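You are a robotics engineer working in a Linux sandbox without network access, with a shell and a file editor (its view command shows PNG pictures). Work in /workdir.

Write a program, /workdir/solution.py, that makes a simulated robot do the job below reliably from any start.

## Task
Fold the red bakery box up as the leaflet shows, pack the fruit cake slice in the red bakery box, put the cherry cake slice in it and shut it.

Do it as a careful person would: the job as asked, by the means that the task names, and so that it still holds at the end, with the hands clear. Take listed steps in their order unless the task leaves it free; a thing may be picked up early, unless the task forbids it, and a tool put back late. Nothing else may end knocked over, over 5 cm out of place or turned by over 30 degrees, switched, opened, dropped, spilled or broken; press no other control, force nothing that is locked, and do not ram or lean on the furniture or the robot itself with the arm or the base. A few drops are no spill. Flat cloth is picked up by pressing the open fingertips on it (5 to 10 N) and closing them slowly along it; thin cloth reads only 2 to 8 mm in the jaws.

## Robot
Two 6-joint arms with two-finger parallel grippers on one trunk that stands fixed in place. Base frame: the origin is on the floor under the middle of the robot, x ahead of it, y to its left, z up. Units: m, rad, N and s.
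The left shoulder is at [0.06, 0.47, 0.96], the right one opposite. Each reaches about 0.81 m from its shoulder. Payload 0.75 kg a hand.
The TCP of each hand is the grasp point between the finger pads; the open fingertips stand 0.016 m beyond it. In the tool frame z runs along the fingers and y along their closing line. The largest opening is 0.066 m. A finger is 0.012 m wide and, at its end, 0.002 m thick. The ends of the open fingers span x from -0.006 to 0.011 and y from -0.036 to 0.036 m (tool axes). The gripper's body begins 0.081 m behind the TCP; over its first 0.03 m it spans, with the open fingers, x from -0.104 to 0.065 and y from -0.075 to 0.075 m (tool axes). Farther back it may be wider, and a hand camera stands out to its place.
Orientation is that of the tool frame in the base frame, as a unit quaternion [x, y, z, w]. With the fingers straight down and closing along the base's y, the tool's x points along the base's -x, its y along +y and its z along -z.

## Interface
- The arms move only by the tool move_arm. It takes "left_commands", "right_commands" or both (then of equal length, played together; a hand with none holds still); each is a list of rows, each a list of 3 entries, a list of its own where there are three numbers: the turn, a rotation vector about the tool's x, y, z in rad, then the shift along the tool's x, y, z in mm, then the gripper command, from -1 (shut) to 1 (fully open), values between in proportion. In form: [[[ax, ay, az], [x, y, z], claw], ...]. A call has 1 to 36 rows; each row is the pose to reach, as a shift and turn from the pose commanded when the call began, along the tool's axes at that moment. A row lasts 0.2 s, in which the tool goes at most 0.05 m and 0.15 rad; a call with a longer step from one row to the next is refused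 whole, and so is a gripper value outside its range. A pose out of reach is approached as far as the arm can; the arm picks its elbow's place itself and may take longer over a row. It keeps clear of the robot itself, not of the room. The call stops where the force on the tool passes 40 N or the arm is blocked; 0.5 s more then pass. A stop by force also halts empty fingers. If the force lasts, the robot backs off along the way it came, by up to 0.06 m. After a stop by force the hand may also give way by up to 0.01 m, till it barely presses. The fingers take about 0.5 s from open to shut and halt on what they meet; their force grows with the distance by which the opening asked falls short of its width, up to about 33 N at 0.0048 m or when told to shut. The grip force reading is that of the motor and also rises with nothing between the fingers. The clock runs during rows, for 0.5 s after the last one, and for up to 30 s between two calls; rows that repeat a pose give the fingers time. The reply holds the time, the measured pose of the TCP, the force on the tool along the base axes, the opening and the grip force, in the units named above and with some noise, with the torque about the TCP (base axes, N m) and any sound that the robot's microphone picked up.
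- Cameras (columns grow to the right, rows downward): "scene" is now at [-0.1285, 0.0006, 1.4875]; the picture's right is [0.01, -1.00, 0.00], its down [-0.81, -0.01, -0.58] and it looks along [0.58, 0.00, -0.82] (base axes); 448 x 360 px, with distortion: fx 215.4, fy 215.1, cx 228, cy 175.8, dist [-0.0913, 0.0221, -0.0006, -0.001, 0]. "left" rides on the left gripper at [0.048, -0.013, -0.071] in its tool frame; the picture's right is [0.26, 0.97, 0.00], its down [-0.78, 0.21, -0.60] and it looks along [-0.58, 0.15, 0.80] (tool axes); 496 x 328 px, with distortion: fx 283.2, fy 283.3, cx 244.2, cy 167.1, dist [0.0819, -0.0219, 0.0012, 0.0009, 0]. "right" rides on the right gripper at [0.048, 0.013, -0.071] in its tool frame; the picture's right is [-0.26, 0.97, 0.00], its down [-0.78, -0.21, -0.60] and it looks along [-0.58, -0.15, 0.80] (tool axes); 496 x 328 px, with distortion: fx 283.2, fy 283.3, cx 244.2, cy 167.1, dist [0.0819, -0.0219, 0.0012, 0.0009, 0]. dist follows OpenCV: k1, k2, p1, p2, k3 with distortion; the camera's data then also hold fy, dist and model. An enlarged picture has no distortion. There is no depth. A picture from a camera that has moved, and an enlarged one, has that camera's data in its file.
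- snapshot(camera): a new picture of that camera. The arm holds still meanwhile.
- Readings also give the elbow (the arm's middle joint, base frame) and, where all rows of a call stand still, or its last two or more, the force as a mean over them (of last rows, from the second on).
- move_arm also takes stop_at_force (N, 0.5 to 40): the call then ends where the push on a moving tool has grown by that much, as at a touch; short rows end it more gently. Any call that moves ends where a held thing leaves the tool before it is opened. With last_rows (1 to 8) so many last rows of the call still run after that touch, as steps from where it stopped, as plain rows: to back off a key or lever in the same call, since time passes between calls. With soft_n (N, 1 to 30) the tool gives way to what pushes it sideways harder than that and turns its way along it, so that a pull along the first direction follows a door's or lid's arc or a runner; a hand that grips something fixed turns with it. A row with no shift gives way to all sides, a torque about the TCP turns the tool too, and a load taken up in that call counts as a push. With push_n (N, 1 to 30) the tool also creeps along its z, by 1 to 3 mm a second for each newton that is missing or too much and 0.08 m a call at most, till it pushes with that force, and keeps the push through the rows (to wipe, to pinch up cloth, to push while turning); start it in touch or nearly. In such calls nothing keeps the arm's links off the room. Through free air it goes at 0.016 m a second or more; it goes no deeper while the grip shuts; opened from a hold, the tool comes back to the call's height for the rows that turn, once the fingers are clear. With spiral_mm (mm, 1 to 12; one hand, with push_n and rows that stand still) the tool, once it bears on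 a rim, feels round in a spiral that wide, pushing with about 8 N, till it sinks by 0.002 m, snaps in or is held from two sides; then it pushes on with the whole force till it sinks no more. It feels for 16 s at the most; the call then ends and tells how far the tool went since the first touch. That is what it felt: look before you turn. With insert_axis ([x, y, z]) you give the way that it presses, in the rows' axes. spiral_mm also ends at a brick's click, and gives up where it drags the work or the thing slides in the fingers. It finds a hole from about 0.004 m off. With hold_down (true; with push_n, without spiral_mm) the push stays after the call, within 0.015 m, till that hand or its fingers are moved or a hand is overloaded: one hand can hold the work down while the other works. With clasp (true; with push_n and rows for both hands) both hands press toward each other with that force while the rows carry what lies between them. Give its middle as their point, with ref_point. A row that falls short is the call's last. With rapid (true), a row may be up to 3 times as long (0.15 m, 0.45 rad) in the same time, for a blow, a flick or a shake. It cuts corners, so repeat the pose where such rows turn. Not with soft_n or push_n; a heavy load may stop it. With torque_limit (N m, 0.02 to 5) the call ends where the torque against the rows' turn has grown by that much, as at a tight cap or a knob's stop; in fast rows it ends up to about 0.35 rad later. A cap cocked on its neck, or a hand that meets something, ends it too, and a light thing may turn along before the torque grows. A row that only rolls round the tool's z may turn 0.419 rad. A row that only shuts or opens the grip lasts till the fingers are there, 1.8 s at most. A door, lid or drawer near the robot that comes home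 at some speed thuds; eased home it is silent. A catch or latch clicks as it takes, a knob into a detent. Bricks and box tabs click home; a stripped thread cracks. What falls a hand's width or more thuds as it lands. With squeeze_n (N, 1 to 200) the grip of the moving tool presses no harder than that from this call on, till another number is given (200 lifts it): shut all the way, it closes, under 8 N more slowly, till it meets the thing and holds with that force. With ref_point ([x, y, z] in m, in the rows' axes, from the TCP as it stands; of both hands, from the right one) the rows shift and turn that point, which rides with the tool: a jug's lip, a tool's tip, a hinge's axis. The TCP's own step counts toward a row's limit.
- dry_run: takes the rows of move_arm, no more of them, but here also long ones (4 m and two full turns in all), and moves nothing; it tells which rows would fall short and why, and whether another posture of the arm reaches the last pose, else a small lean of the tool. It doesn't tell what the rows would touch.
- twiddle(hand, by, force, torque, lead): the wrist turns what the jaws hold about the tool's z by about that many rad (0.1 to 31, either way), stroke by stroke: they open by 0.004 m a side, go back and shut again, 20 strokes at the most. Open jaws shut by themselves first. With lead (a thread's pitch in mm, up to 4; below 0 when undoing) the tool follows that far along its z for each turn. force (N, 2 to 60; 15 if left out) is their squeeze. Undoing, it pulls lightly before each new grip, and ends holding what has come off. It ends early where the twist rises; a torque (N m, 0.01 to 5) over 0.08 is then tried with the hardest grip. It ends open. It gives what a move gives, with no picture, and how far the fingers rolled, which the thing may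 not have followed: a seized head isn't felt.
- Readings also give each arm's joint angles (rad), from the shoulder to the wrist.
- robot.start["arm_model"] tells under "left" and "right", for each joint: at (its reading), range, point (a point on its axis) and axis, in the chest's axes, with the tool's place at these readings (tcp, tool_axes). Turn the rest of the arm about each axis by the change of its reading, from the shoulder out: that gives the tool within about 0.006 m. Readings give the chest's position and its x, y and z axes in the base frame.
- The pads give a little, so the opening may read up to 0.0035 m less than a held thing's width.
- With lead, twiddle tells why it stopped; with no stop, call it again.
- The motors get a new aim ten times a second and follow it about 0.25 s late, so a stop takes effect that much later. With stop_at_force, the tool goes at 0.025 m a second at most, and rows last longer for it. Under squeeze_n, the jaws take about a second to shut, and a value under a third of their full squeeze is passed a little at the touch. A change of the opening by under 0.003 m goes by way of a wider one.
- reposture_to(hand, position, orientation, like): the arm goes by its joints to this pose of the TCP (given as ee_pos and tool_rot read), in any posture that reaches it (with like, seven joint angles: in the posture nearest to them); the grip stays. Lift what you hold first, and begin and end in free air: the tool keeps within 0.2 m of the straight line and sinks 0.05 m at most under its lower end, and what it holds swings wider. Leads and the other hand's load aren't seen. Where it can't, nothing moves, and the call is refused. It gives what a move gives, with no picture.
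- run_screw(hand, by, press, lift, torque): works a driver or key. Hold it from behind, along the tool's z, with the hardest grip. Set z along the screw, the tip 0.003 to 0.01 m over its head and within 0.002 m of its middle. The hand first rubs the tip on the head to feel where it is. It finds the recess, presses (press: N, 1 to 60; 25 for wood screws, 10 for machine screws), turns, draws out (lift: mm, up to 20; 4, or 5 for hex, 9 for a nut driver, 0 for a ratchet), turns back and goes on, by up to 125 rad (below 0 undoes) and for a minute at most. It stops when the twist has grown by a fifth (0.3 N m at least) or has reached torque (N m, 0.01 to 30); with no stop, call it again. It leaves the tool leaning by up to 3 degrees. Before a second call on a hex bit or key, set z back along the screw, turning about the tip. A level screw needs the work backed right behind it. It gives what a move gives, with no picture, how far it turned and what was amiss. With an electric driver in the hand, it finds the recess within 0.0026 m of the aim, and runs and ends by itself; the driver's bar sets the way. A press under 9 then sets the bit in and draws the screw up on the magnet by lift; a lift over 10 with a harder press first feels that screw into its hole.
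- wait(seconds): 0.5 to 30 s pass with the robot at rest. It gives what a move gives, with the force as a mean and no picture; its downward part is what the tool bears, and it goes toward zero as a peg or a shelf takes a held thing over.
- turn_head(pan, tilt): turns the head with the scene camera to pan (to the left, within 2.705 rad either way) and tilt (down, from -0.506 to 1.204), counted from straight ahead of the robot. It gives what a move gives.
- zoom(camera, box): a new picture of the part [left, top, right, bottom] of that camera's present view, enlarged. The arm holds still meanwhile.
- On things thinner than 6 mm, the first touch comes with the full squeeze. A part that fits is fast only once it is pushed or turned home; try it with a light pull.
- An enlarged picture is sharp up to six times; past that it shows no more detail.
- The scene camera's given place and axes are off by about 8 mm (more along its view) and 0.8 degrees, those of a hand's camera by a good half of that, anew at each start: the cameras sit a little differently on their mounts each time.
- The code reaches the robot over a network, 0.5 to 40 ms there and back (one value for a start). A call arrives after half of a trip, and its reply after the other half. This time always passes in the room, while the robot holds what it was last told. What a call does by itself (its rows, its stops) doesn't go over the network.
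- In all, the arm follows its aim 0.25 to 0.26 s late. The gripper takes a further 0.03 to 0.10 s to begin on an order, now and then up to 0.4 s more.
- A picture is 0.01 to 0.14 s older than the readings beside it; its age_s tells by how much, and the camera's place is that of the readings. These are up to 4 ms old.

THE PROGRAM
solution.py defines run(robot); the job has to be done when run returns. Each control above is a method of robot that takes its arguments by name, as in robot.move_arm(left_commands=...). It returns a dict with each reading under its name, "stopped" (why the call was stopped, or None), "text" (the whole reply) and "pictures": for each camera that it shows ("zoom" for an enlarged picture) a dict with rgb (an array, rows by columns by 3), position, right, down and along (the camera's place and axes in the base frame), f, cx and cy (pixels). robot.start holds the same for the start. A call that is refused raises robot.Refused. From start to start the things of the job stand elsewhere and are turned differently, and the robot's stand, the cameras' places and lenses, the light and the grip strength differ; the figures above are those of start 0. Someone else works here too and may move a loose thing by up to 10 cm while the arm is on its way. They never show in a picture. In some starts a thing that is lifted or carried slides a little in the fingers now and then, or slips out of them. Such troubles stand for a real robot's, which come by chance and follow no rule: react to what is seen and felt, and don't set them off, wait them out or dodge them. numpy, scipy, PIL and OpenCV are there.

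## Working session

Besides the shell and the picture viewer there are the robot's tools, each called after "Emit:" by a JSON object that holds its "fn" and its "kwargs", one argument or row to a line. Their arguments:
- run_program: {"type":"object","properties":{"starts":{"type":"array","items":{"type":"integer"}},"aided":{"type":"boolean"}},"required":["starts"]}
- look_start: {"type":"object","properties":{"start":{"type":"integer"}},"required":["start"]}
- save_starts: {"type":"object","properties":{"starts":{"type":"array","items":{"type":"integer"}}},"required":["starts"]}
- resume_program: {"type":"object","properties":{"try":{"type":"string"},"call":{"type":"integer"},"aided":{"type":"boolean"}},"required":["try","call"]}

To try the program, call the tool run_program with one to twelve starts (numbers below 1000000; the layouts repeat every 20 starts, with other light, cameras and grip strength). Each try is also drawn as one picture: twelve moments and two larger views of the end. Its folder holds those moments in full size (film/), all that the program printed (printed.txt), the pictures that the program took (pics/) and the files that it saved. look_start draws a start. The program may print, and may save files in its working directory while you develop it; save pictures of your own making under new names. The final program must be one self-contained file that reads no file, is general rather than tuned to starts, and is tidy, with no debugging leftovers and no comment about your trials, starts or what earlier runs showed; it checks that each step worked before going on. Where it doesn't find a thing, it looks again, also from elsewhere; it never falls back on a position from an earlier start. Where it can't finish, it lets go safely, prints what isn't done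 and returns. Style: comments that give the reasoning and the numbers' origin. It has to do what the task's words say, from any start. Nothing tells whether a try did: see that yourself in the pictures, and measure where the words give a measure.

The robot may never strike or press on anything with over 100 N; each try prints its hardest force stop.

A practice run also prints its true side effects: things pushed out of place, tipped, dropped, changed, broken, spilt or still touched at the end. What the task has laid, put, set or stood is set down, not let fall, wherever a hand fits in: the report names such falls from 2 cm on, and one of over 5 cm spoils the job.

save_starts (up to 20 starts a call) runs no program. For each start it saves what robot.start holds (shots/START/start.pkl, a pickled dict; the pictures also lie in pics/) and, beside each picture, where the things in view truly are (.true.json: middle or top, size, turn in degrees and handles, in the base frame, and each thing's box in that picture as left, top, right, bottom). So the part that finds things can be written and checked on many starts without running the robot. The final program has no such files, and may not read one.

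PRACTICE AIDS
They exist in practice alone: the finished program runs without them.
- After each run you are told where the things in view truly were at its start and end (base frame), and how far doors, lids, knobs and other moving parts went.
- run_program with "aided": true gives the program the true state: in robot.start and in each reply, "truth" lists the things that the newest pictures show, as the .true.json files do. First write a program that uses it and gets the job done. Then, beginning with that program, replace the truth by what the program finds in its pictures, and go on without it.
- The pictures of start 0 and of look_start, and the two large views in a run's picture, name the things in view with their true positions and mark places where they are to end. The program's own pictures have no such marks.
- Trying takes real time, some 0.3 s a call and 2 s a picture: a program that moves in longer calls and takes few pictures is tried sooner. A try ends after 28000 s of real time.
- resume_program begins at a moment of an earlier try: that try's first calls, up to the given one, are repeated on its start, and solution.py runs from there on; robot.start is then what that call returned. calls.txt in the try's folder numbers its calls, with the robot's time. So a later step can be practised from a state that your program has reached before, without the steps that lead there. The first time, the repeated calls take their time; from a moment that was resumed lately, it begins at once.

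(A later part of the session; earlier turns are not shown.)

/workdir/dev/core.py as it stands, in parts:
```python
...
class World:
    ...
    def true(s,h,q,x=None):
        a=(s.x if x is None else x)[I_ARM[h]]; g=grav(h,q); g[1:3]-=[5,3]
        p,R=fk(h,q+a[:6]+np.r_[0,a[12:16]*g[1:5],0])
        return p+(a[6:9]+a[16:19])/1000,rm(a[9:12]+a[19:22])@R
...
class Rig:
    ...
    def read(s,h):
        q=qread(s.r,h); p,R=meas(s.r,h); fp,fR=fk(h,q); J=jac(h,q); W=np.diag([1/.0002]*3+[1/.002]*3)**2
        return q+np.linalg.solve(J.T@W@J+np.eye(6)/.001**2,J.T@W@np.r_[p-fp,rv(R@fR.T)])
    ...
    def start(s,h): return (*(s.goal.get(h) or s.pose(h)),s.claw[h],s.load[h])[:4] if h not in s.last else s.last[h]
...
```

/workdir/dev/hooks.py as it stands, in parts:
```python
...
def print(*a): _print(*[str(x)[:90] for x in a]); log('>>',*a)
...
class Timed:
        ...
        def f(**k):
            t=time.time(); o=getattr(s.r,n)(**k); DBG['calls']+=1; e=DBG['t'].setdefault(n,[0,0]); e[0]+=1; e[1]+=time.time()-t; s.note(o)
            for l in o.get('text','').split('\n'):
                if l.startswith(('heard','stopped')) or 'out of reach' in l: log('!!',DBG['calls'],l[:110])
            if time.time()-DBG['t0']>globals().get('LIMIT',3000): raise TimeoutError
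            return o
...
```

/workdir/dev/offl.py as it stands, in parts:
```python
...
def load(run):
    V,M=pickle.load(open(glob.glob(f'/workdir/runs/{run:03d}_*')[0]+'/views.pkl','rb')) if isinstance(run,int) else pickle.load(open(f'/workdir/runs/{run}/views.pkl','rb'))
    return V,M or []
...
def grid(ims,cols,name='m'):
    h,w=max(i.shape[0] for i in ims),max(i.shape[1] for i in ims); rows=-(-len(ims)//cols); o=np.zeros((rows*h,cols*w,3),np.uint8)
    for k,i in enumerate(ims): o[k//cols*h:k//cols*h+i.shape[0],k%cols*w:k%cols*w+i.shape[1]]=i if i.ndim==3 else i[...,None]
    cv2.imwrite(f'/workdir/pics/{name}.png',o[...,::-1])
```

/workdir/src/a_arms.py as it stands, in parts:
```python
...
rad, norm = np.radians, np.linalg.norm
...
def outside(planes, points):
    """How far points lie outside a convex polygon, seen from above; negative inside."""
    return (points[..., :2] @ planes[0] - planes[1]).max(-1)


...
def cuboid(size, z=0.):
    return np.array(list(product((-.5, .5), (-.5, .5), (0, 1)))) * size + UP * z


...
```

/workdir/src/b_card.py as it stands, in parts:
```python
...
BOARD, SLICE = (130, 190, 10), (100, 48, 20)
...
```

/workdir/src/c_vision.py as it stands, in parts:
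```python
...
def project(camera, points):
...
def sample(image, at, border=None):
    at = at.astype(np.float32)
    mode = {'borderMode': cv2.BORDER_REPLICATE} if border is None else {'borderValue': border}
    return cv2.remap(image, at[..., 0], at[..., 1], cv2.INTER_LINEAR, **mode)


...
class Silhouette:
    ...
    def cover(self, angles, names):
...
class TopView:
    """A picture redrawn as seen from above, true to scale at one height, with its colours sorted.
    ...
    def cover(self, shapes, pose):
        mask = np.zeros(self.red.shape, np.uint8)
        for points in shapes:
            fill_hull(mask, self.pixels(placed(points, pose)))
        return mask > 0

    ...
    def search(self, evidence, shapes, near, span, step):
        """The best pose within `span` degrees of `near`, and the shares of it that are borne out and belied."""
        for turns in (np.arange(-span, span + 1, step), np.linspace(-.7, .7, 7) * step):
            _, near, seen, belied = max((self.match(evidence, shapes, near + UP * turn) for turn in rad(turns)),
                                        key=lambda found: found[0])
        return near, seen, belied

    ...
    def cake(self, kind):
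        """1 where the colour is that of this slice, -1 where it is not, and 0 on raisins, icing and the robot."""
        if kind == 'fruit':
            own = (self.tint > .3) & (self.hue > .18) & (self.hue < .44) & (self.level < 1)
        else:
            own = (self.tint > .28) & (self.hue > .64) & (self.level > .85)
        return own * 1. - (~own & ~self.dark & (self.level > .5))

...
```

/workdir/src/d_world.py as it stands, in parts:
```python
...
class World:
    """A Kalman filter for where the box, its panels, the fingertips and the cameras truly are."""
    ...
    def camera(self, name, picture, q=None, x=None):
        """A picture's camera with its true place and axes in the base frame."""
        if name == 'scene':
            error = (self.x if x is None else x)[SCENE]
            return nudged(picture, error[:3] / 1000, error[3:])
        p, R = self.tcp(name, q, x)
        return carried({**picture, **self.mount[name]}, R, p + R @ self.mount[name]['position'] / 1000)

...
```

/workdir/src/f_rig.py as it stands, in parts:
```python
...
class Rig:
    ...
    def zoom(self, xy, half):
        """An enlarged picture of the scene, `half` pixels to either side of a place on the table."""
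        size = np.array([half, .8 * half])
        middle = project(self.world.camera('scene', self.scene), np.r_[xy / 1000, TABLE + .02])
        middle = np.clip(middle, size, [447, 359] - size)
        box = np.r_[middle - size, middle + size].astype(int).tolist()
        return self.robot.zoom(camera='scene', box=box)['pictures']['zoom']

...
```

```bash
cd /workdir; sed -n '/== folding wingL/,$p' runs/092_start0/log.txt | cut -c1-170 | head -32; echo; sed -n '/== folding wingL/,$p' runs/092_start7/log.txt | cut -c1-170 | head -22; echo;  sed -n '/== folding the flap/,$p' runs/092_start4/log.txt | cut -c1-170 | head -5
```

```text
== folding wingL #350 t474 real 641
#350 plan l0.3/g51/az-90t24[0,184,186] r-0.6/g16/az0t30[0,-71,29] 0s
#358 wait beR=82 beL=80 back=12 lid=15 flap=102 l[  1 230  95] F[-9  6  3] w2.1
#362 t489 measured back 19(22) lid 19(16) flap 55(55) [372. 107.   3.] back=22 flap=55
== folding the flap #362 t489 real 668
#366 cherry [613. -55. -63.] 10 
#367 fruit [ 538. -103.  -56.] 10 
#377 moved l0.3/g25/az0t0[-76,0,27] [360.  40.  -2.] [363.  42.  -1.]  <r 361 35 z1 -2 t0>
#368 plan r2.2/g15/az99t13[179,-141,19] 12s
#389 cherry [616. -55. -63.] 10 sideR=88 <r 364 34 z1 -1 t0> <f 392 38 z13 -91 t0>
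#390 fruit [392.  43. -90.] 3.0 
== packing the fruit cake slice #391 t528 real 716
#393 cherry [615. -55. -63.] 10 
#406 cherry [ 518. -106.  -64.] 10  <c 518 -111 z20 -64 t0>
#407 plan r0.9/g14/az117t12[157,-144,18] 0s
#422 cherry [330.  42. -92.] 3.0  <r 358 32 z1 -2 t0> <c 328 37 z13 -92 t0>
== packing the cherry cake slice #423 t567 real 763
#423 plan l1.2/g16/az-135t48[30,234,129] r0.7/g14/az180t10[0,-71,33] r1.0/g16/az90t26[-25,27,193] l0.6/g15/az-90t25[0,121,78] 1s
#428 to[  0 -71  33]  r[  0 -72  34] F[3 2 4] w35.7
#429 grip  r[  0 -72  32] F[-2 -1  5] w8.4
#430 to[  0 -71  33]  r[  0 -72  32] F[-3 -3 10] w8.4
#431 to[ 30  13 189]  l[ 29  14 187] F[-17  12   0] w0.0
#432 to[   0 -108  100]  r[  -1 -109  100] F[10 11 -6] w44.3
#434 to[-25  27 193]  r[-26  26 190] F[2 2 5] w32.5
#435 to[ 48  32 212]  l[ 49  32 211] F[-22  14  -2] w0.0
#437 to[ 0 99 28] back=7 flap=81 <r 352 9 z1 -3 t0> <f 385 14 z13 -92 t0> <c 323 14 z13 -93 t0> l[  0 101  28] F[-9  8  6] w0.0
#438 to[-25  -6 172]  <r 347 -8 z1 -4 t0> <f 380 -4 z13 -93 t0> <c 318 -3 z13 -94 t0> r[-27  -7 170] F[11 18 -1] w32.5
#438 to[ 0 84 28]  l[-1 83 29] F[-8  9  7] w0.0
#439 to[-25 -29 140]  r[-27 -29 138] F[10 16 -3] w32.5
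#439 to[ 0 82 28]  l[-1 81 28] F[-8  8  5] w0.0
#440 to[-25 -37 115]  r[-29 -34 114] F[1 1 5] w32.5
#440 to[ 0 82 28]  l[ 0 81 28] F[-9 10  5] w0.0

== folding wingL #419 t540 real 743
#419 plan l0.3/g54/az-90t28[0,187,184] r-0.9/g35/az0t0[-25,-71,29] 0s
#427 wait beL=80 back=10 flap=103 l[  0 231  93] F[-8  8  3] w1.5
#431 t555 measured beL 87(81) back 19(22) lid 19(16) flap 56(56) [377.  79.  -6.] beR=84 back=22 flap=56
== folding the flap #431 t555 real 770
#436 cherry [575. -59. -57.] 10 
#437 fruit [ 504. -117.  -47.] 10 
#447 moved l0.3/g25/az0t0[-76,-12,27] [360.  30.  -2.] [363.  31.  -2.]  <r 365 31 z1 -2 t0>
#438 plan r1.8/g14/az-45t12[145,-144,18] 12s
#460 cherry [574. -58. -53.] 10  <r 368 29 z1 -1 t0> <f 395 38 z13 88 t0>
#464 fruit [392.  37. -92.] 3.0 
== packing the fruit cake slice #465 t595 real 818
#469 cherry [584. -59. -54.] 0.0 
>> packing the cherry cake slice: the cherry cake slice is not in view
#488 t620 measured back 19(22) lid 19(15) flap 56(56) [367.  30.  -1.]  <c 482 -128 z20 -55 t0>
#490 t620 measured beR 88(84) [366.  30.  -1.] 
#492 t620 measured beL 84(81) [366.  30.  -1.] 
>> packing the cherry cake slice: the cherry cake slice is not in view
#505 t634 measured back 20(22) lid 18(15) flap 56(56) [366.  30.  -1.] 
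#507 t634 measured beR 88(84) [366.  30.  -1.] 
#509 t634 measured beL 84(81) [366.  29.  -1.] 
>> packing the cherry cake slice: the cherry cake slice is not in view

== folding the flap #348 t491 real 673
>> packing the fruit cake slice: the cherry cake slice is not in view
#362 t509 measured back 17(22) lid 20(16) flap 54(55) [380.  96.   2.] 
#364 t509 measured beR 83(81) [380.  96.   2.] 
#366 t509 measured beL 82(80) [380.  96.   2.] 
```

```bash
cd /workdir; grep -n "class TopView" -A135 src/c_vision.py; cat dev/offl.py
```

```text
209:class TopView:
210-    """A picture redrawn as seen from above, true to scale at one height, with its colours sorted.
211-
212-    Columns run along the base's x and rows along its y. Colours are taken relative to the grey table, which
213-    removes exposure and colour cast. `hue` is about 0.06 on the card, 0.33 on the fruit cake, 0.54 on the board
214-    and 0.8 on the cherry cake."""
215-
216-    def __init__(self, camera, low, high, scale, z=0.):
217-        self.low, self.scale, self.z = np.array(low, float), scale, z
218-        self.eye = (camera['position'] - UP * TABLE) * 1000
219-        self.xy = np.stack(np.meshgrid(*[np.arange(a, b, scale) for a, b in zip(low, high)]), -1)
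220-        points = np.dstack([self.xy / 1000, np.full(self.xy.shape[:2], TABLE + z / 1000)])
221-        rgb = sample(smooth(camera['rgb'], .6), project(camera, points), 0) + 1
222-        x_at_trunk = self.eye[0] + (self.xy[..., 0] - self.eye[0]) * (self.eye[2] - TRUNK_Z) / (self.eye[2] - z)
223-        rgb[(x_at_trunk < TRUNK_X + 6) | ((points - camera['position']) @ camera['along'] < .02)] = 1
224-        top = rgb.max(2)
225-        grey = (top < 1.35 * rgb.min(2)) & (top > 15)
226-        if not grey.any():
227-            raise Stuck('the table is not in view')
228-        self.rgb = rgb / np.median(rgb[grey & (top > .7 * np.percentile(top[grey], 75))], 0)
229-        r, g, b = self.rgb.transpose(2, 0, 1)
230-        self.level = self.rgb.max(2)
231-        self.tint = 1 - self.rgb.min(2) / self.level
232-        self.hue = (g - b) / np.maximum(r - b, .02)
233-        self.red = (self.tint > .33) & (self.hue < .24) & (r > g) & (self.level > .25)
234-        self.dark = (self.level < .62) & (self.tint < .25)
235-
236-    def pixels(self, points):
237-        spread = (self.eye[2] - self.z) / (self.eye[2] - points[:, 2:])
238-        return (self.eye[:2] + (points[:, :2] - self.eye[:2]) * spread - self.low) / self.scale
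239-
240-    def cover(self, shapes, pose):
241-        mask = np.zeros(self.red.shape, np.uint8)
242-        for points in shapes:
243-            fill_hull(mask, self.pixels(placed(points, pose)))
244-        return mask > 0
245-
246-    def grown(self, mask, *steps):
247-        """A mask grown (or, below 0, shrunk) by these distances in turn."""
248-        for mm in steps:
249-            mask = (cv2.dilate if mm > 0 else cv2.erode)(mask.astype(np.uint8), disc(abs(mm) / self.scale)) > 0
250-        return mask
251-
252-    def match(self, evidence, shapes, near):
253-        """The place where convex shapes, turned as in `near`, cover most evidence and have least around them."""
254-        corners = [self.pixels(placed(points, near)) for points in shapes]
255-        margin = 12 / self.scale + 2
256-        low = np.floor(np.vstack(corners).min(0) - margin)
257-        w, h = (np.vstack(corners).max(0) - low + margin + 1).astype(int)
258-        template = np.zeros((h, w), np.uint8)
259-        for pixels in corners:
260-            fill_hull(template, pixels - low)
261-        ring = self.grown(template, 12) & (template == 0)
262-        weights = (template - ring * min(1.5, template.sum() / ring.sum())).astype(np.float32)
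263-        padded = np.pad(evidence.astype(np.float32), [(h // 2,) * 2, (w // 2,) * 2])
264-        _, score, _, (i, j) = cv2.minMaxLoc(cv2.matchTemplate(padded, weights, cv2.TM_CCORR))
265-        shrink = (self.eye[2] - np.vstack(shapes)[:, 2].mean()) / (self.eye[2] - self.z)
266-        pose = np.r_[near[:2] + ([i - w // 2, j - h // 2] - low) * self.scale * shrink, near[2]]
267-        under = padded[j:j + h, i:i + w][template > 0]
268-        return score, pose, (under > 0).mean(), (under < 0).mean()
269-
270-    def search(self, evidence, shapes, near, span, step):
271-        """The best pose within `span` degrees of `near`, and the shares of it that are borne out and belied."""
272-        for turns in (np.arange(-span, span + 1, step), np.linspace(-.7, .7, 7) * step):
273-            _, near, seen, belied = max((self.match(evidence, shapes, near + UP * turn) for turn in rad(turns)),
274-                                        key=lambda found: found[0])
275-        return near, seen, belied
276-
277-    def find_box(self, angles, near, span):
278-        return self.search(self.red * 1. - (~self.red & ~self.dark), card_polygons(angles), near, span, 6)
279-
280-    def find_board(self):
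281-        warm, grey = (self.tint > .25) & (self.hue > .24), (self.tint < .15) & ~self.dark
282-        return self.search(warm * 1. - grey, [cuboid(BOARD)], np.r_[self.xy.mean((0, 1)), 0], 90, 10)
283-
284-    def cake(self, kind):
285-        """1 where the colour is that of this slice, -1 where it is not, and 0 on raisins, icing and the robot."""
286-        if kind == 'fruit':
287-            own = (self.tint > .3) & (self.hue > .18) & (self.hue < .44) & (self.level < 1)
288-        else:
289-            own = (self.tint > .28) & (self.hue > .64) & (self.level > .85)
290-        return own * 1. - (~own & ~self.dark & (self.level > .5))
291-
292-    def hull(self, mask):
293-        return half_planes(cv2.approxPolyDP(cv2.convexHull(self.xy[mask].astype(np.float32)), 3, True)[:, 0])
294-
295-    def find_table(self, known):
296-        """The table's outline: the grey patch that the known things lie on, without its narrow outgrowths."""
297-        grey = (self.tint < .15) & (self.level > .72) | self.grown(known, 8) & ~self.dark
298-        return self.hull(part_with(self.grown(grey, -32, 32), known))
299-
300-    def find_leaflet(self, known):
301-        """The ground that the leaflet hides, found by the red pictures on it; None if it is not in view."""
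302-        printed = self.grown(self.red & ~self.grown(known, 14), -4, 4)
303-        if printed.sum() * self.scale ** 2 < 800:
304-            return None
305-        white = (self.level > 1.22) & (self.tint < .3) | (self.rgb[..., 2] > 1.08 * self.rgb[..., 0]) & (self.level > 1)
306-        paper = self.grown(white, -4, 4) & ~self.grown(known, 8)
307-        return self.hull(part_with(self.grown(printed, 70), printed) & (paper | self.grown(printed, 25)))
308-
309-
310-def part_with(mask, seed):
311-    """The connected part of a mask that holds most of the seed."""
312-    if not (seed & mask).any():
313-        raise Stuck('the table is not in view')
314-    labels = cv2.connectedComponents(mask.astype(np.uint8))[1]
315-    return labels == np.bincount(labels[seed & mask]).argmax()
316-
317-
318-def fit_slice(camera, pose, z):
319-    """Sharpens the pose of a slice that lies at height z by the change of colour across its edges.
320-
321-    The camera is in the base frame (m). Gives the pose and the mean contrast along the two long top edges."""
322-    camera = seen_from(camera, rz(pose[2]), np.r_[pose[:2] / 1000, TABLE + z / 1000])
323-    colour, robot, half = np.log(smooth(camera['rgb'], .8) + 25), robot_mask(camera['rgb']), np.array(SLICE) / 2
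324-    rows = []
325-    for axis, side in product((1, 0), (1, -1)):
326-        out, along = np.eye(3)[axis] * side, np.eye(3)[1 - axis]
327-        ticks = np.linspace(-.9, .9, 16 if axis else 8) * half[1 - axis]
328-        for height in [SLICE[2]] + [0] * int(camera['position'] @ out > half[axis] + 25):
329-            rows += [(out * half[axis] + along * t + UP * height, along, out) for t in ticks]
330-    points, tangents, outward = np.array(rows).transpose(1, 0, 2)
331-    across = edge_normals(camera, points, tangents, outward)[1] * 1.5
332-    shifts = np.array(list(product(range(-14, 15, 2), range(-14, 15), rad(np.arange(-7.5, 8, 1.5)))))
333-    at = project(camera, np.array([placed(points, shift) for shift in shifts]))
334-    change = (sample(colour, at + across) - sample(colour, at - across)) * (sample(robot, at, 1) < .5)[..., None]
335-    # Averaging along stretches of four points cancels raisins and grain; the cap keeps one edge from ruling.
336-    contrast = np.minimum(norm(change.reshape(len(shifts), -1, 4, 3).mean(2), axis=2), .35)
337-    best = np.argmax(contrast.sum(1) - .002 * (shifts[:, :2] ** 2).sum(1))
338-    long_top = ((points[:, 2] > 0) & (outward[:, 1] != 0))[::4]
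339-    return np.r_[placed(shifts[best], pose)[:2], pose[2] + shifts[best, 2]], contrast[best, long_top].mean()
340-
341-
import os,glob,pickle,time,sys
os.chdir('/tmp')
exec(''.join(open(f).read() for f in sorted(glob.glob('/workdir/src/[a-h]_*.py'))))
exec(open('/workdir/dev/hooks.py').read().split('def snap(s)')[0])
print=_print
def load(run):
    V,M=pickle.load(open(glob.glob(f'/workdir/runs/{run:03d}_*')[0]+'/views.pkl','rb')) if isinstance(run,int) else pickle.load(open(f'/workdir/runs/{run}/views.pkl','rb'))
    return V,M or []
def pic(v):
    c=v[2]
    if c['rgb'].ndim<3: c={**c,'rgb':cv2.imdecode(c['rgb'],1)}
    return v[1],c,v[3]
def world_at(v):
    w=World(); w.x,w.P,w.mount=v[4].copy(),v[5].astype(float),v[7]; w.P=(w.P+w.P.T)/2+1e-9*np.diag(SPREAD**2); return w
def tang(v,base):
    DBG['truth']=v[6]; return {**base,**true_angles()}
def draw(c,ang,sc=1.5):
    im=cv2.resize(c['rgb'],None,fx=sc,fy=sc,interpolation=cv2.INTER_CUBIC); P=edge_points(ang,c['position'])[0]; v=~hidden(ang,c['position'],P)&((P-c['position'])@c['along']>20)
    for u in (project(c,P[v])+.5)*sc-.5:
        if np.abs(u).max()<5000: cv2.circle(im,(int(round(u[0])),int(round(u[1]))),1,(0,255,0),-1)
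    return im
def grid(ims,cols,name='m'):
    h,w=max(i.shape[0] for i in ims),max(i.shape[1] for i in ims); rows=-(-len(ims)//cols); o=np.zeros((rows*h,cols*w,3),np.uint8)
    for k,i in enumerate(ims): o[k//cols*h:k//cols*h+i.shape[0],k%cols*w:k%cols*w+i.shape[1]]=i if i.ndim==3 else i[...,None]
    cv2.imwrite(f'/workdir/pics/{name}.png',o[...,::-1])
```

```bash
cd /workdir; for s in 4 7; do ls runs/092_start$s/pics | grep png | tr '\n' ' ' | rev | cut -c1-200 | rev; echo; done; ls runs/092_start4/pics | grep -E "^3(4[89]|5)" | tr '\n' ' '; ls runs/092_start7/pics | grep -E "^4[678]" | grep png| tr '\n' ' '
```

```text
349_left.json 349_left.png 351_left.json 351_left.png 354_scene.json 354_scene.png 356_left.json 356_left.png 357_zoom.json 357_zoom.png 358_zoom.json 358_zoom.png 463_scene.png 465_left.png 466_zoom.png 467_zoom.png 470_zoom.png 471_zoom.png 472_zoom.png 473_zoom.png 474_scene.png 476_zoom.png 477_left.png 482_zoom.png 483_left.png 485_zoom.png 486_right.png bash: rev: command not found
bash: rev: command not found
bash: rev: command not found
bash: rev: command not found
```

```bash
cd /workdir; ls runs/092_start4/pics | grep png | tail -12 | tr '\n' ' '; echo; ls runs/092_start7/pics | grep png | tail -12 | tr '\n' ' '; sed -n '349,358p' runs/092_start4/calls.txt | tr '\n' ';'; cat dev/mont.py; python - <<'EOF'
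import glob,cv2,numpy as np
ims=[]
for s in (4,7):
    z=sorted(glob.glob(f'/workdir/runs/092_start{s}/pics/*zoom.png'),key=lambda f:int(f.split('/')[-1].split('_')[0]))
    print(s,len(z),[f.split('/')[-1] for f in z[-22:]])
EOF
```

```text
453_zoom.png 454_zoom.png 456_right.png 458_left.png 461_zoom.png 462_zoom.png 463_zoom.png 464_zoom.png 465_zoom.png 466_zoom.png 467_zoom.png 468_scene.png 
566_zoom.png 567_zoom.png 569_right.png 571_left.png 574_zoom.png 575_zoom.png 576_zoom.png 577_zoom.png 578_zoom.png 579_zoom.png 580_zoom.png 581_scene.png 349 494.4 s move_arm;350 497.6 s move_arm;351 497.6 s zoom;352 497.7 s zoom;353 497.8 s zoom;354 499.8 s move_arm;355 499.9 s snapshot;356 504.0 s move_arm;357 504.0 s snapshot;358 505.8 s move_arm;import sys,glob
from PIL import Image, ImageDraw
# usage: mont.py cols scale files...
cols=int(sys.argv[1]); sc=float(sys.argv[2]); fs=sys.argv[3:]
ims=[Image.open(f).convert('RGB') for f in fs]
w=int(max(i.width for i in ims)*sc); h=int(max(i.height for i in ims)*sc)
W=Image.new('RGB',(w*cols,h*((len(ims)+cols-1)//cols)))
for i,(f,im) in enumerate(zip(fs,ims)):
    im=im.resize((int(im.width*sc),int(im.height*sc)),Image.LANCZOS); ImageDraw.Draw(im).text((3,3),f.split('/')[-1][:-4],fill=(0,255,0)); W.paste(im,((i%cols)*w,(i//cols)*h))
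W.save('/workdir/pics/m.png')
4 117 ['432_zoom.png', '433_zoom.png', '435_zoom.png', '436_zoom.png', '437_zoom.png', '444_zoom.png', '445_zoom.png', '446_zoom.png', '447_zoom.png', '448_zoom.png', '449_zoom.png', '450_zoom.png', '452_zoom.png', '453_zoom.png', '454_zoom.png', '461_zoom.png', '462_zoom.png', '463_zoom.png', '464_zoom.png', '465_zoom.png', '466_zoom.png', '467_zoom.png']
7 134 ['545_zoom.png', '546_zoom.png', '548_zoom.png', '549_zoom.png', '550_zoom.png', '557_zoom.png', '558_zoom.png', '559_zoom.png', '560_zoom.png', '561_zoom.png', '562_zoom.png', '563_zoom.png', '565_zoom.png', '566_zoom.png', '567_zoom.png', '574_zoom.png', '575_zoom.png', '576_zoom.png', '577_zoom.png', '578_zoom.png', '579_zoom.png', '580_zoom.png']
```

```bash
cd /workdir; cat > /tmp/t.py <<'EOF'
exec(open('/workdir/dev/offl.py').read())
import json
def rd(run,n):
    f=glob.glob(f'/workdir/runs/{run}/pics/{n}_*.png')[0]; j=json.load(open(f[:-3]+'json')); c={k:(np.array(v) if isinstance(v,list) else v) for k,v in j.items()}; c['rgb']=cv2.imread(f)[...,::-1].copy(); return c
ims=[]
for run,n,near,tp in (('092_start4',453,(426,-335),(466,-356,-121)),('092_start7',566,(490,-125),(482,-128,-55))):
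    st=pickle.load(open(f'/workdir/runs/{run}/states.pkl','rb')); d=pickle.loads(st[max(st)]); w=World(); w.__dict__.update(d['w'])
    print(d['board'],d['slices'])
    c=rd(run,n); near=np.array(near,float); cam=w.camera('scene',c)
    v=TopView(cam,near-160,near+160,2.5,25)
    m=v.cover([cuboid((80,30,.1),29.9)],np.r_[tp[:2],rad(tp[2])])
    print(run,'tint',np.percentile(v.tint[m],[10,50,90]).round(2)*100,'hue',np.percentile(v.hue[m],[10,50,90])*100,'level',np.percentile(v.level[m],[10,50,90])*100, 'intable',(outside(d['table'],v.xy)[m]<20).mean())
    e=v.cake('cherry'); print(v.search(e,[cuboid(SLICE,10)],np.r_[near,0],90,10))
    ims+=[cv2.resize(c['rgb'],(400,320)),cv2.resize(((e+1)*127).astype(np.uint8),(320,320)),cv2.resize(((v.cake('fruit')+1)*127).astype(np.uint8),(320,320))]
grid(ims,3)
EOF
python /tmp/t.py
```

```text
[ 432.6 -335.4    1.1] {}
092_start4 tint [26. 28. 34.] hue [ 85.7  96.1 101.4] level [130.4 132.  133. ] intable 1.0
(array([ 466.3, -352.6,    1. ]), np.float64(0.4763205828779599), np.float64(0.52367941712204))
[539.9 -89.   -0.9] {'cherry': (array([ 490.4, -127.4,   -0.9]), np.float64(0.0)), 'fruit': (array([392. ,  37.4,  -1.6]), np.float64(3.0))}
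092_start7 tint [18. 23. 27.] hue [100.8 123.6 152.1] level [119.4 125.4 128.4] intable 1.0
(array([545.4, -57. ,  -1. ]), np.float64(0.31961471103327493), np.float64(0.6742556917688266))
```

View /workdir/pics/m.png

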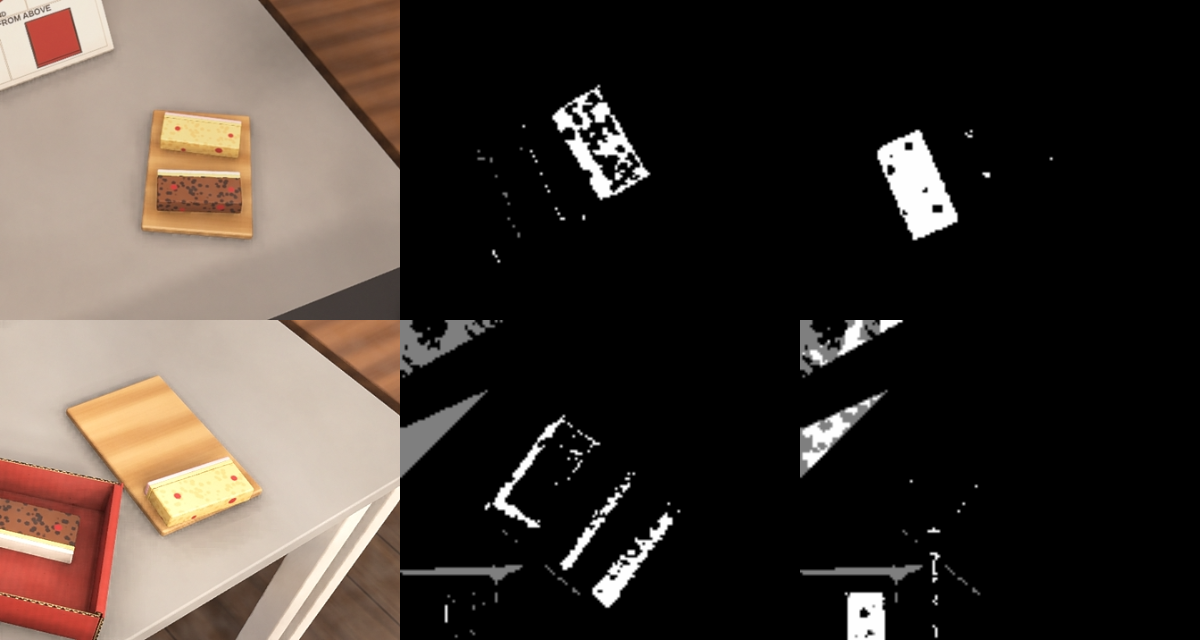

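```bash
cd /workdir; ls shots | tr '\n' ' '; ls shots/0 shots/0/pics; cat > /tmp/t.py <<'EOF'
exec(open('/workdir/dev/offl.py').read())
import json
for s in range(20):
    st=pickle.load(open(f'/workdir/shots/{s}/start.pkl','rb')); c=st['pictures']['scene']
    T={t['name']:t for t in (lambda j: j if isinstance(j,list) else j.get('things',j))(json.load(open(glob.glob(f'/workdir/shots/{s}/pics/*scene*.true.json')[0])))}
    if 'cherry cake slice' not in T: print(s,'hidden'); continue
    t=T['cherry cake slice']; near=np.array(t['centre'][:2])*1000
    v=TopView(c,near-160,near+160,2.5,25)
    g=cv2.blur((v.rgb[...,1]*(v.tint>.12)).astype(np.float32),(11,11)); g[norm(v.xy-near,axis=2)>30]=0; j,i=np.unravel_index(g.argmax(),g.shape)
    m=norm(v.xy-v.xy[j,i],axis=2)<12
    warm=(v.tint>.3)&(v.hue>.42)&(v.level>.85)&(norm(v.xy-near,axis=2)<150)&~v.cover([cuboid((120,70,20),10)],np.r_[v.xy[j,i],rad(t['yaw'])])
    raw=np.median(sample(c['rgb'].astype(np.float32),project(c,np.c_[v.xy[m]/1000,np.full(m.sum(),.765)]),0),0)
    print(s,'raw',raw.round().astype(int),'cherry',(np.median(v.rgb[m],0)*100).round().astype(int),'hue%.2f'%np.median(v.hue[m]),'board',(np.median(v.rgb[warm],0)*100).round().astype(int),'g90 %.2f'%np.percentile(v.rgb[warm][:,1],90),'hue',(np.percentile(v.hue[warm],[50,90])*100).round().astype(int))
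EOF
python /tmp/t.py
```

```text
0 1 10 11 12 13 14 15 16 17 18 19 2 3 4 5 6 7 8 9 shots/0:
pics
start.pkl

shots/0/pics:
000_left.json
000_left.png
000_left.true.json
000_right.json
000_right.png
000_right.true.json
000_scene.json
000_scene.png
000_scene.true.json
0 raw [[127  99  50]] cherry [158 140  79] hue0.77 board [107  83  55] g90 1.01 hue [54 59]
1 raw [[253 241 172]] cherry [125 128 101] hue1.10 board [105  85  59] g90 0.96 hue [57 60]
2 raw [[224 184 107]] cherry [152 129  79] hue0.69 board [95 76 53] g90 0.91 hue [54 57]
3 raw [[225 187 106]] cherry [154 139  85] hue0.78 board [106  84  59] g90 0.98 hue [55 57]
4 raw [[234 195 115]] cherry [150 139  90] hue0.81 board [109  89  64] g90 1.03 hue [54 58]
5 raw [[226 186  99]] cherry [156 139  82] hue0.77 board [102  81  57] g90 0.96 hue [54 57]
6 raw [[209 165  90]] cherry [155 133  80] hue0.70 board [104  83  58] g90 0.98 hue [53 56]
7 raw [[245 205 119]] cherry [141 128  80] hue0.79 board [95 75 52] g90 0.86 hue [54 58]
8 raw [[212 166  92]] cherry [150 126  77] hue0.67 board [100  79  56] g90 1.11 hue [55 64]
9 raw [[249 207 120]] cherry [143 130  82] hue0.79 board [97 77 55] g90 0.87 hue [53 57]
10 raw [[232 201 116]] cherry [148 135  86] hue0.79 board [104  84  60] g90 0.94 hue [55 58]
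11 raw [[255 244 170]] cherry [117 120  88] hue1.09 board [96 77 54] g90 0.89 hue [54 59]
12 raw [[239 201 119]] cherry [149 137  88] hue0.80 board [105  84  59] g90 0.97 hue [55 57]
13 raw [[238 201 115]] cherry [153 137  82] hue0.76 board [104  82  57] g90 0.96 hue [54 57]
14 raw [[193 157  87]] cherry [160 138  83] hue0.71 board [101  80  57] g90 0.94 hue [54 56]
15 raw [[254 226 124]] cherry [131 128  80] hue0.96 board [98 78 54] g90 0.91 hue [54 57]
16 raw [[249 217 133]] cherry [142 134  89] hue0.84 board [106  84  57] g90 0.96 hue [55 58]
17 raw [[228 187 111]] cherry [149 129  78] hue0.72 board [107  84  59] g90 1.00 hue [54 59]
18 raw [[239 188 102]] cherry [142 124  74] hue0.73 board [94 74 51] g90 0.89 hue [53 57]
19 raw [[252 204 118]] cherry [150 132  81] hue0.74 board [104  83  59] g90 0.94 hue [54 57]
```

```bash
cd /workdir; sed -n '/== packing the cherry/,$p' runs/092_start0/log.txt | cut -c1-150 | sed -n '14,40p'; sed -n '424,452p' runs/092_start0/calls.txt | tr '\n' ';'; grep -n "class Planner" -A170 src/e_planner.py | cut -d- -f2- | head -175
```

```text
#439 to[ 0 82 28]  l[-1 81 28] F[-8  8  5] w0.0
#440 to[-25 -37 115]  r[-29 -34 114] F[1 1 5] w32.5
#440 to[ 0 82 28]  l[ 0 81 28] F[-9 10  5] w0.0
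#441 to[-25 -40  96]  r[-30 -36  97] F[1 2 5] w32.5
#441 to[ 0 82 28]  l[ 0 81 28] F[-7  9  5] w0.0
#442 to[-25 -44  82]  r[-29 -41  82] F[1 2 6] w32.5
#442 to[ 0 82 28]  l[ 0 81 28] F[-7  8  5] w0.0
#443 to[-25 -46  68]  r[-28 -45  69] F[1 2 6] w32.5
#443 to[ 0 84 28]  l[ 0 84 27] F[ 8 -6 -4] w0.0
#444 to[-25 -55  72]  r[-26 -56  71] F[ 9 13 -5] w32.5
#444 to[ 0 84 28]  l[-1 84 27] F[ 7 -7 -4] w0.0
#445 to[-25 -55 108] flap=76 r[-24 -54 108] F[ 0  0 -9] w32.5
#445 to[ 0 84 28]  l[-1 84 26] F[ 6 -5 -4] w0.0
#446 to[-25 -42 107]  r[-25 -41 106] F[ -9 -13   1] w0.1
#446 to[ 0 84 28]  l[-1 85 26] F[ 5 -5 -3] w0.0
#447 to[-25 -42  83]  r[-28 -42  82] F[2 2 5] w0.1
#447 to[ 0 84 28]  l[-1 85 26] F[ 6 -4 -2] w0.0
#448 to[-25 -42  55]  <f 379 -7 z13 -93 t0> r[-29 -47  47] F[2 1 5] w0.1
#448 to[ 0 82 28]  l[ 0 84 27] F[-7  8  5] w0.0
#449 to[-25 -42  55]  r[-29 -47  46] F[2 3 5] w0.1
#449 to[ 0 82 28]  l[ 1 83 27] F[-10   9   4] w0.0
#450 to[-25 -42 110] back=9 flap=55 <r 346 -11 z1 -4 t0> r[-27 -40 110] F[ 0  0 -8] w0.1
#450 to[  0 105  88]  l[  0 105  88] F[11 -9 -6] w0.0
#453 wait  r[  26 -419  348] F[10  4  2] w65.7
#455 t616 measured sideR 81(89) sideL 82(88) feR 82(90) feL 82(90) beL 88(80) front -8(90) top 34(77) inner 34(102) back 90(9) lid 89(14) flap 90(55) 
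>> shutting the box: there is no place for the box at which the hands reach it
#458 t616 measured sideR 89(89) feR 82(90) feL 82(90) beL 90(80) front -9(90) top 35(77) inner 35(102) back 91(9) lid 89(14) flap 89(55) [366. 199.  -
424 571.3 s move_arm;425 571.3 s zoom;426 571.4 s snapshot;427 571.5 s snapshot;428 572.7 s move_arm;429 573.7 s move_arm;430 574.6 s move_arm;431 578.8 s move_arm;432 581.3 s move_arm;433 587.3 s move_arm;434 588.5 s move_arm;435 589.4 s move_arm;436 594.0 s move_arm;437 595.1 s move_arm;438 596.1 s move_arm;439 597.0 s move_arm;440 598.0 s move_arm;441 598.7 s move_arm;442 599.5 s move_arm;443 600.2 s move_arm;444 601.0 s move_arm;445 601.9 s move_arm;446 602.7 s move_arm;447 603.6 s move_arm;448 604.6 s move_arm;449 605.3 s move_arm;450 606.7 s move_arm;451 612.5 s move_arm;452 616.0 s wait;37:class Planner:
    """Chooses among paths and finds ways through free air. A cost of 1 is about 30 degrees of needless lean."""

    def __init__(self, world):
        self.world, self.blocks, self.table, self.failed = world, {}, None, []

    def spheres(self, hand, q, claw, pose=None):
        """Hand and forearm as spheres in the box frame."""
        (p, R), (Rb, origin) = pose or self.world.tips(hand, q), self.world.box()
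        shape = hand_spheres(round(opening(claw)))
        elbow = Rb.T @ (SHOULDER[hand] + rz(q[0]) @ ry(q[1]) @ UPPER_ARM - origin) * 1000
        wrist = p - R[:, 2] * (WRIST_TO_TCP * 1000 + TIP[2])
        forearm = np.c_[wrist + np.outer(np.linspace(.1, 1, 8), elbow - wrist), np.full(8, 30.)]
        return np.vstack([np.c_[shape[:, :3] @ R.T + p, shape[:, 3]], forearm])

    def distance(self, name, points):
        planes, top, lean = self.blocks[name]
        out, over = outside(planes, points) + lean * points[:, 2], points[:, 2] - top
        return np.hypot(np.maximum(out, 0), np.maximum(over, 0)) + np.minimum(np.maximum(out, over), 0)

    def room(self, pose, rim):
        """The clearance of the card's rim with the box at a pose. A flat lid may slide in under the trunk's top."""
        points = placed(rim, pose)
        return min([self.distance(name, points).min() for name in self.blocks]
                   + [points[points[:, 2] > 60, 0].min(initial=999) - TRUNK_X - 15, -outside(self.table, pose) - 70])

    def gaps(self, spheres, angles, touch=(), carried_to=None):
        """An arm's clearance from each thing. The fingers are allowed a little closer than the rest."""
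        n, centres, r = FINGER_SPHERES, spheres[:, :3], spheres[:, 3]
        base, low = placed(centres, self.world.pose), centres[:, 2] - r
        trunk = np.hypot(np.maximum(base[:, 0] - TRUNK_X, 0), np.maximum(base[:, 2] - TRUNK_Z, 0)) - r
        found = {'trunk': trunk.min() - 12, 'table': low[n:].min()}
        if 'table' not in touch:
            found['table'] = min(found['table'], low[:n].min() + 6)
        elif centres[:n, 2].min() < 10:
            found['table edge'] = -outside(self.table, base[:n][centres[:n, 2] < 10]).max() - 5
        for name in self.blocks:
            found[name] = (self.distance(name, base) - r)[n if name in touch else 0:].min()
        if carried_to is not None:
            centres = (centres - [*carried_to[:2], 0]) @ rz(carried_to[2])
        for name, (R, t) in frames(angles).items():
            if R[2, 2] < .9999 or t[2] > 2:  # a panel that lies flat counts as table
                local = (centres - t) @ R
                gap = np.hypot(np.maximum(outside(RIMS[name], local), 0), local[:, 2]) - CARD / 2 - r
                found[name] = gap[n:].min() if name in touch else min(gap[n:].min(), gap[:n].min() + 3)
        return found

    def options(self, hands, paths, sight=1.):
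        """The paths that an arm reaches, the best first. `sight` is the worth of having the card in view."""
        found, rim = [], outline(self.world.angles())[::4]
        # A margin from the stops, from the stretched elbow and from the straight wrist, where the arm is unsteady.
        low = np.maximum(Q_LOW + .12, [-9, -9, .5, -2.3, .25, -9])
        high = np.minimum(Q_HIGH - [.12, .06, .12, .12, .12, .12], [9, 9, 9, 2.3, 9, 9])
        for (group, P, R), hand in product((paths if isinstance(paths, Paths) else Paths(paths)).groups, hands):
            Q, mount = self.world.rough_joints(hand, P, R), self.world.mount[hand]
            reached = ((Q > low) & (Q < high)).all((1, 2)) & (np.abs(np.diff(Q, axis=1)).max((1, 2)) < 2.2)
            costs = (np.array([cost for cost, _ in group]) + 4 * np.maximum(0, .85 - Q[..., 2].min(1))
                     + 6 * np.maximum(0, Q[..., 1].max(1) - 1.08) + 3 * np.maximum(0, .6 - Q[..., 4].min(1))
                     + np.abs(Q[..., 3::2]).max(1) @ [.3, .12])
            for tried in self.failed:  # what has just failed gives way to something a little different
                if tried.hand == hand:
                    costs += .35 * ((norm(P[:, 1] - tried.ways[1].p, axis=1) < 12)
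                                    & (norm(R[:, 1] - tried.ways[1].R, axis=(1, 2)) < .15))
            for i in np.flatnonzero(reached):
                if sight:
                    x, y, z = (((rim - P[i, 1]) @ R[i, 1] + TIP - mount['position']) @ axes_of(mount)).T
                    seen = (z > 30) & (np.abs(x) < .8 * z) & (y > -.55 * z) & (y < .25 * z)
                    costs[i] += 2 * sight * np.exp(-np.minimum(1, 150 / z[seen]).sum() / 10)
                rough = ROUGH_HAND[:, :3] @ R[i].transpose(0, 2, 1) + P[i][:, None]
                found.append(Option(costs[i], hand, group[i][1], Q[i], rough))
        return sorted(found, key=lambda option: option.cost)

    def clear(self, option):
        """Whether an option keeps clear of the room and the box. A narrow passage adds to its cost."""
        if option.spheres is None:
            option.spheres = []
            for way, q in zip(option.ways[::-1], option.joints[::-1]):
                spheres = self.spheres(option.hand, q, way.claw, (way.p, way.R))
                option.spheres.insert(0, spheres)
                option.gap = min(option.gap, *self.gaps(spheres, way.angles, way.touch, way.carried).values())
                if option.gap < 3:
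                    break
            option.cost += .25 * max(0, 14 - option.gap)
        return option.gap >= 3

    def best(self, options):
        found = min(islice(filter(self.clear, options), 12), key=lambda option: option.cost, default=None)
        if found is None:
            raise Stuck('no hand reaches')
        return found

    def pair(self, firsts, seconds, together=False, least=8., upto=None):
        """The best two options of different hands that keep clear of each other, and their cost.

        The second stands at its last waypoint while the first passes its waypoints (`upto` so many), unless they
        move together."""
        best, limit, radii = None, 7., ROUGH_HAND[:, 3:] + ROUGH_HAND[:, 3]
        for hand in HANDS:
            others = [b for b in seconds if b.hand != hand]
            if not others:
                continue
            rough = np.array([b.rough if together else b.rough[-1:] for b in others])
            costs = np.array([b.cost for b in others])
            for a in firsts:
                if a.hand != hand or a.cost + costs.min() > limit or not self.clear(a):
                    continue
                near = np.flatnonzero(a.cost + costs < limit)
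                if not len(near):
                    continue
                gaps = np.min([cdist(rough[near, k * together].reshape(-1, 3), at).reshape(-1, *radii.shape) - radii
                               for k, at in enumerate(a.rough[:upto])], axis=(0, 2, 3))
                bounds, tries = np.where(gaps > least + 6, a.cost + costs[near] + crowding(gaps - 8), np.inf), 0
                for j in np.argsort(bounds):
                    b = others[near[j]]
                    if bounds[j] >= limit or tries > 12:
                        break
                    if not self.clear(b):
                        costs[near[j]] = np.inf
                        continue
                    tries += 1
                    gap = min(map(apart, a.spheres[:upto], b.spheres if together else repeat(b.spheres[-1])))
                    cost = a.cost + b.cost + crowding(gap)
                    if gap >= least and cost < limit:
                        best, limit = (a, b), cost - .1
        if best is None:
            raise Stuck('no room for both hands')
        return limit, best

    def route(self, hand, start, goal, claws, other):
        """Joint angles from start to goal that keep clear of the room, the box and the other arm, or None."""
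        angles = self.world.angles()

        def raised(q, height):
            p, R = forward(hand, q)
            new = inverse(hand, p + UP * height, R)
            fine = new[2] > .45 and new[4] > .2 and (np.abs(new) < Q_HIGH - .05)[3:].all()
            return new if fine and np.abs(new - q).max() < .9 else q - [0, height / .45, 0, 0, 0, 0]

        def backed(q):
            p, R = forward(hand, q)
            new = inverse(hand, p - R[:, 2] * .04, R)
            return new if np.abs(new - q).max() < .6 else q

        def gap(q, claw):
            spheres = self.spheres(hand, q, claw)
            return min(apart(spheres, other) - 5, *self.gaps(spheres, angles).values())

        if apart(self.spheres(hand, goal, claws[1]), other) < 6:
            return None
        first, last = gap(start, claws[0]), gap(goal, claws[1])
        detours = ([[], [raised(goal, .06)]] + [[raised(start, h), raised(goal, h)] for h in (.06, .12, .2)]
                   + [[raised(start, h), PARKED[hand] - [0, lift, 0, 0, 0, 0], raised(goal, h)]
                      for lift in (0, .3) for h in (.08, .2)]
                   + [[backed(start), raised(backed(start), h), raised(backed(goal), h), backed(goal)]
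                      for h in (.06, .15)])
        for margin, detour in product((20, 8, 0), detours):
            line = joint_line(hand, [start] + detour + [goal])
            # Near its ends the way can be no wider than it is there. The jaws take four rows to move.
            if all(gap(q, claw) > min(margin, first - 2 + 4 * i, last - 2 + 4 * (len(line) - i))
                   for i, q in enumerate(line[:-1], 1) for claw in set(claws[i > 4:])):
                return line
        return None


def joint_line(hand, corners):
    """Straight lines in joint space, in steps that fit a row."""
    line = []
    for a, b in zip(corners, corners[1:]):
        (p0, R0), (p1, R1) = forward(hand, a), forward(hand, b)
        count = int(max(norm(p1 - p0) / .04, norm(rotvec(R1 @ R0.T)) / .135, np.abs(b - a).max() / .15)) + 1
        line += list(np.linspace(a, b, count + 1)[1:])
```

```bash
cd /workdir; ls runs/092_start0/film; python dev/mont.py 3 0.9 $(ls runs/092_start0/film/* | tail -3) $(ls runs/092_start0/v45[3-5]*scene.jpg | head -1); sed -n 1,36p src/e_planner.py; grep -n "def hand_spheres" -B14 -A22 src/a_arms.py src/b_card.py | cut -d- -f3- | head -50
```

```text
00_0s.png
01_43s.png
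02_77s.png
03_128s.png
04_191s.png
05_275s.png
06_368s.png
07_461s.png
08_528s.png
09_568s.png
10_619s.png
11_626s.png
# ------------------------------------------------------------------------------------------------- the planner

# A waypoint in the box frame: fingertip pose, gripper command, the creases' angles at that moment, what the fingers
# may touch, the force to press with, and how far the box has been carried along.
Way = namedtuple('Way', 'p R claw angles touch force carried', defaults=((), ZERO, None))
# Something to keep clear of: its outline, its height, and how far it draws back per mm of height.
Block = namedtuple('Block', 'planes top lean')


class Paths:
    """A family of hand paths (cost, waypoints) that would all do one job, stacked for testing them at once."""

    def __init__(self, paths):
        groups = {}
        for path in paths:
            groups.setdefault(len(path[1]), []).append(path)
        self.groups = [(group, np.array([[w.p for w in ways] for _, ways in group]),
                        np.array([[w.R for w in ways] for _, ways in group])) for group in groups.values()]


class Option:
    """A path that one arm reaches."""

    def __init__(self, cost, hand, ways, joints, rough):
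        self.cost, self.hand, self.ways, self.joints, self.rough = cost, hand, ways, joints, rough
        self.spheres, self.gap = None, np.inf


def apart(first, second):
    return (cdist(first[:, :3], second[:, :3]) - first[:, 3:] - second[:, 3]).min()


def crowding(gap):
    return .12 * np.maximum(0, 25 - gap)




GRIPPER_BODY = (filled((-33, -70, -98), (28, 70, -64), 16, True) + filled((-33, -36, -135), (30, 36, -95), 20)
                + filled((-106, -24, -134), (-55, 24, -82), 18, True) + [(-45, 0, -112, 12), (54, 0, -78, 19)]
                + [(0, 0, z, 28) for z in (-150, -175, -200)])
# A few large spheres, for sorting out pairs of hand paths quickly.
ROUGH_HAND = np.array([(-2, 54, -81, 16), (-2, -54, -81, 16), (0, 0, -115, 28), (-86, 0, -108, 20), (54, 0, -78, 19),
                       (0, 0, -175, 28), (0, 0, -40, 12)]) - np.r_[TIP, 0]
# The corners of the shut fingers, from the tip up.
SHUT_FINGERS = np.array([(x, side * y, -u) for u in range(0, 64, 2) for side in (1, -1)
                         for x in (5 + .2 * u, -5 - .35 * u) for y in (.1 * u, 1.85 + .42 * u)])


@lru_cache(None)
src/a_arms.py:240:def hand_spheres(width):
    """The hand as spheres about the fingertips; those of the fingers come first."""
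    fingers = []
    for side, u in product((1, -1), (1.5, 6, 12, 20, 30, 42, 55, 68)):
        r = min(1.9 + .32 * u, 20) / 2
        fingers += [(x, side * (width / 2 + .1 * u + r), 16 - u, r)
                    for x in np.linspace(-1.7 - .35 * u + r, 8.3 + .2 * u - r, 3)]
    return np.array(fingers + GRIPPER_BODY) - np.r_[TIP, 0]


FINGER_SPHERES = len(hand_spheres(0)) - len(GRIPPER_BODY)
```

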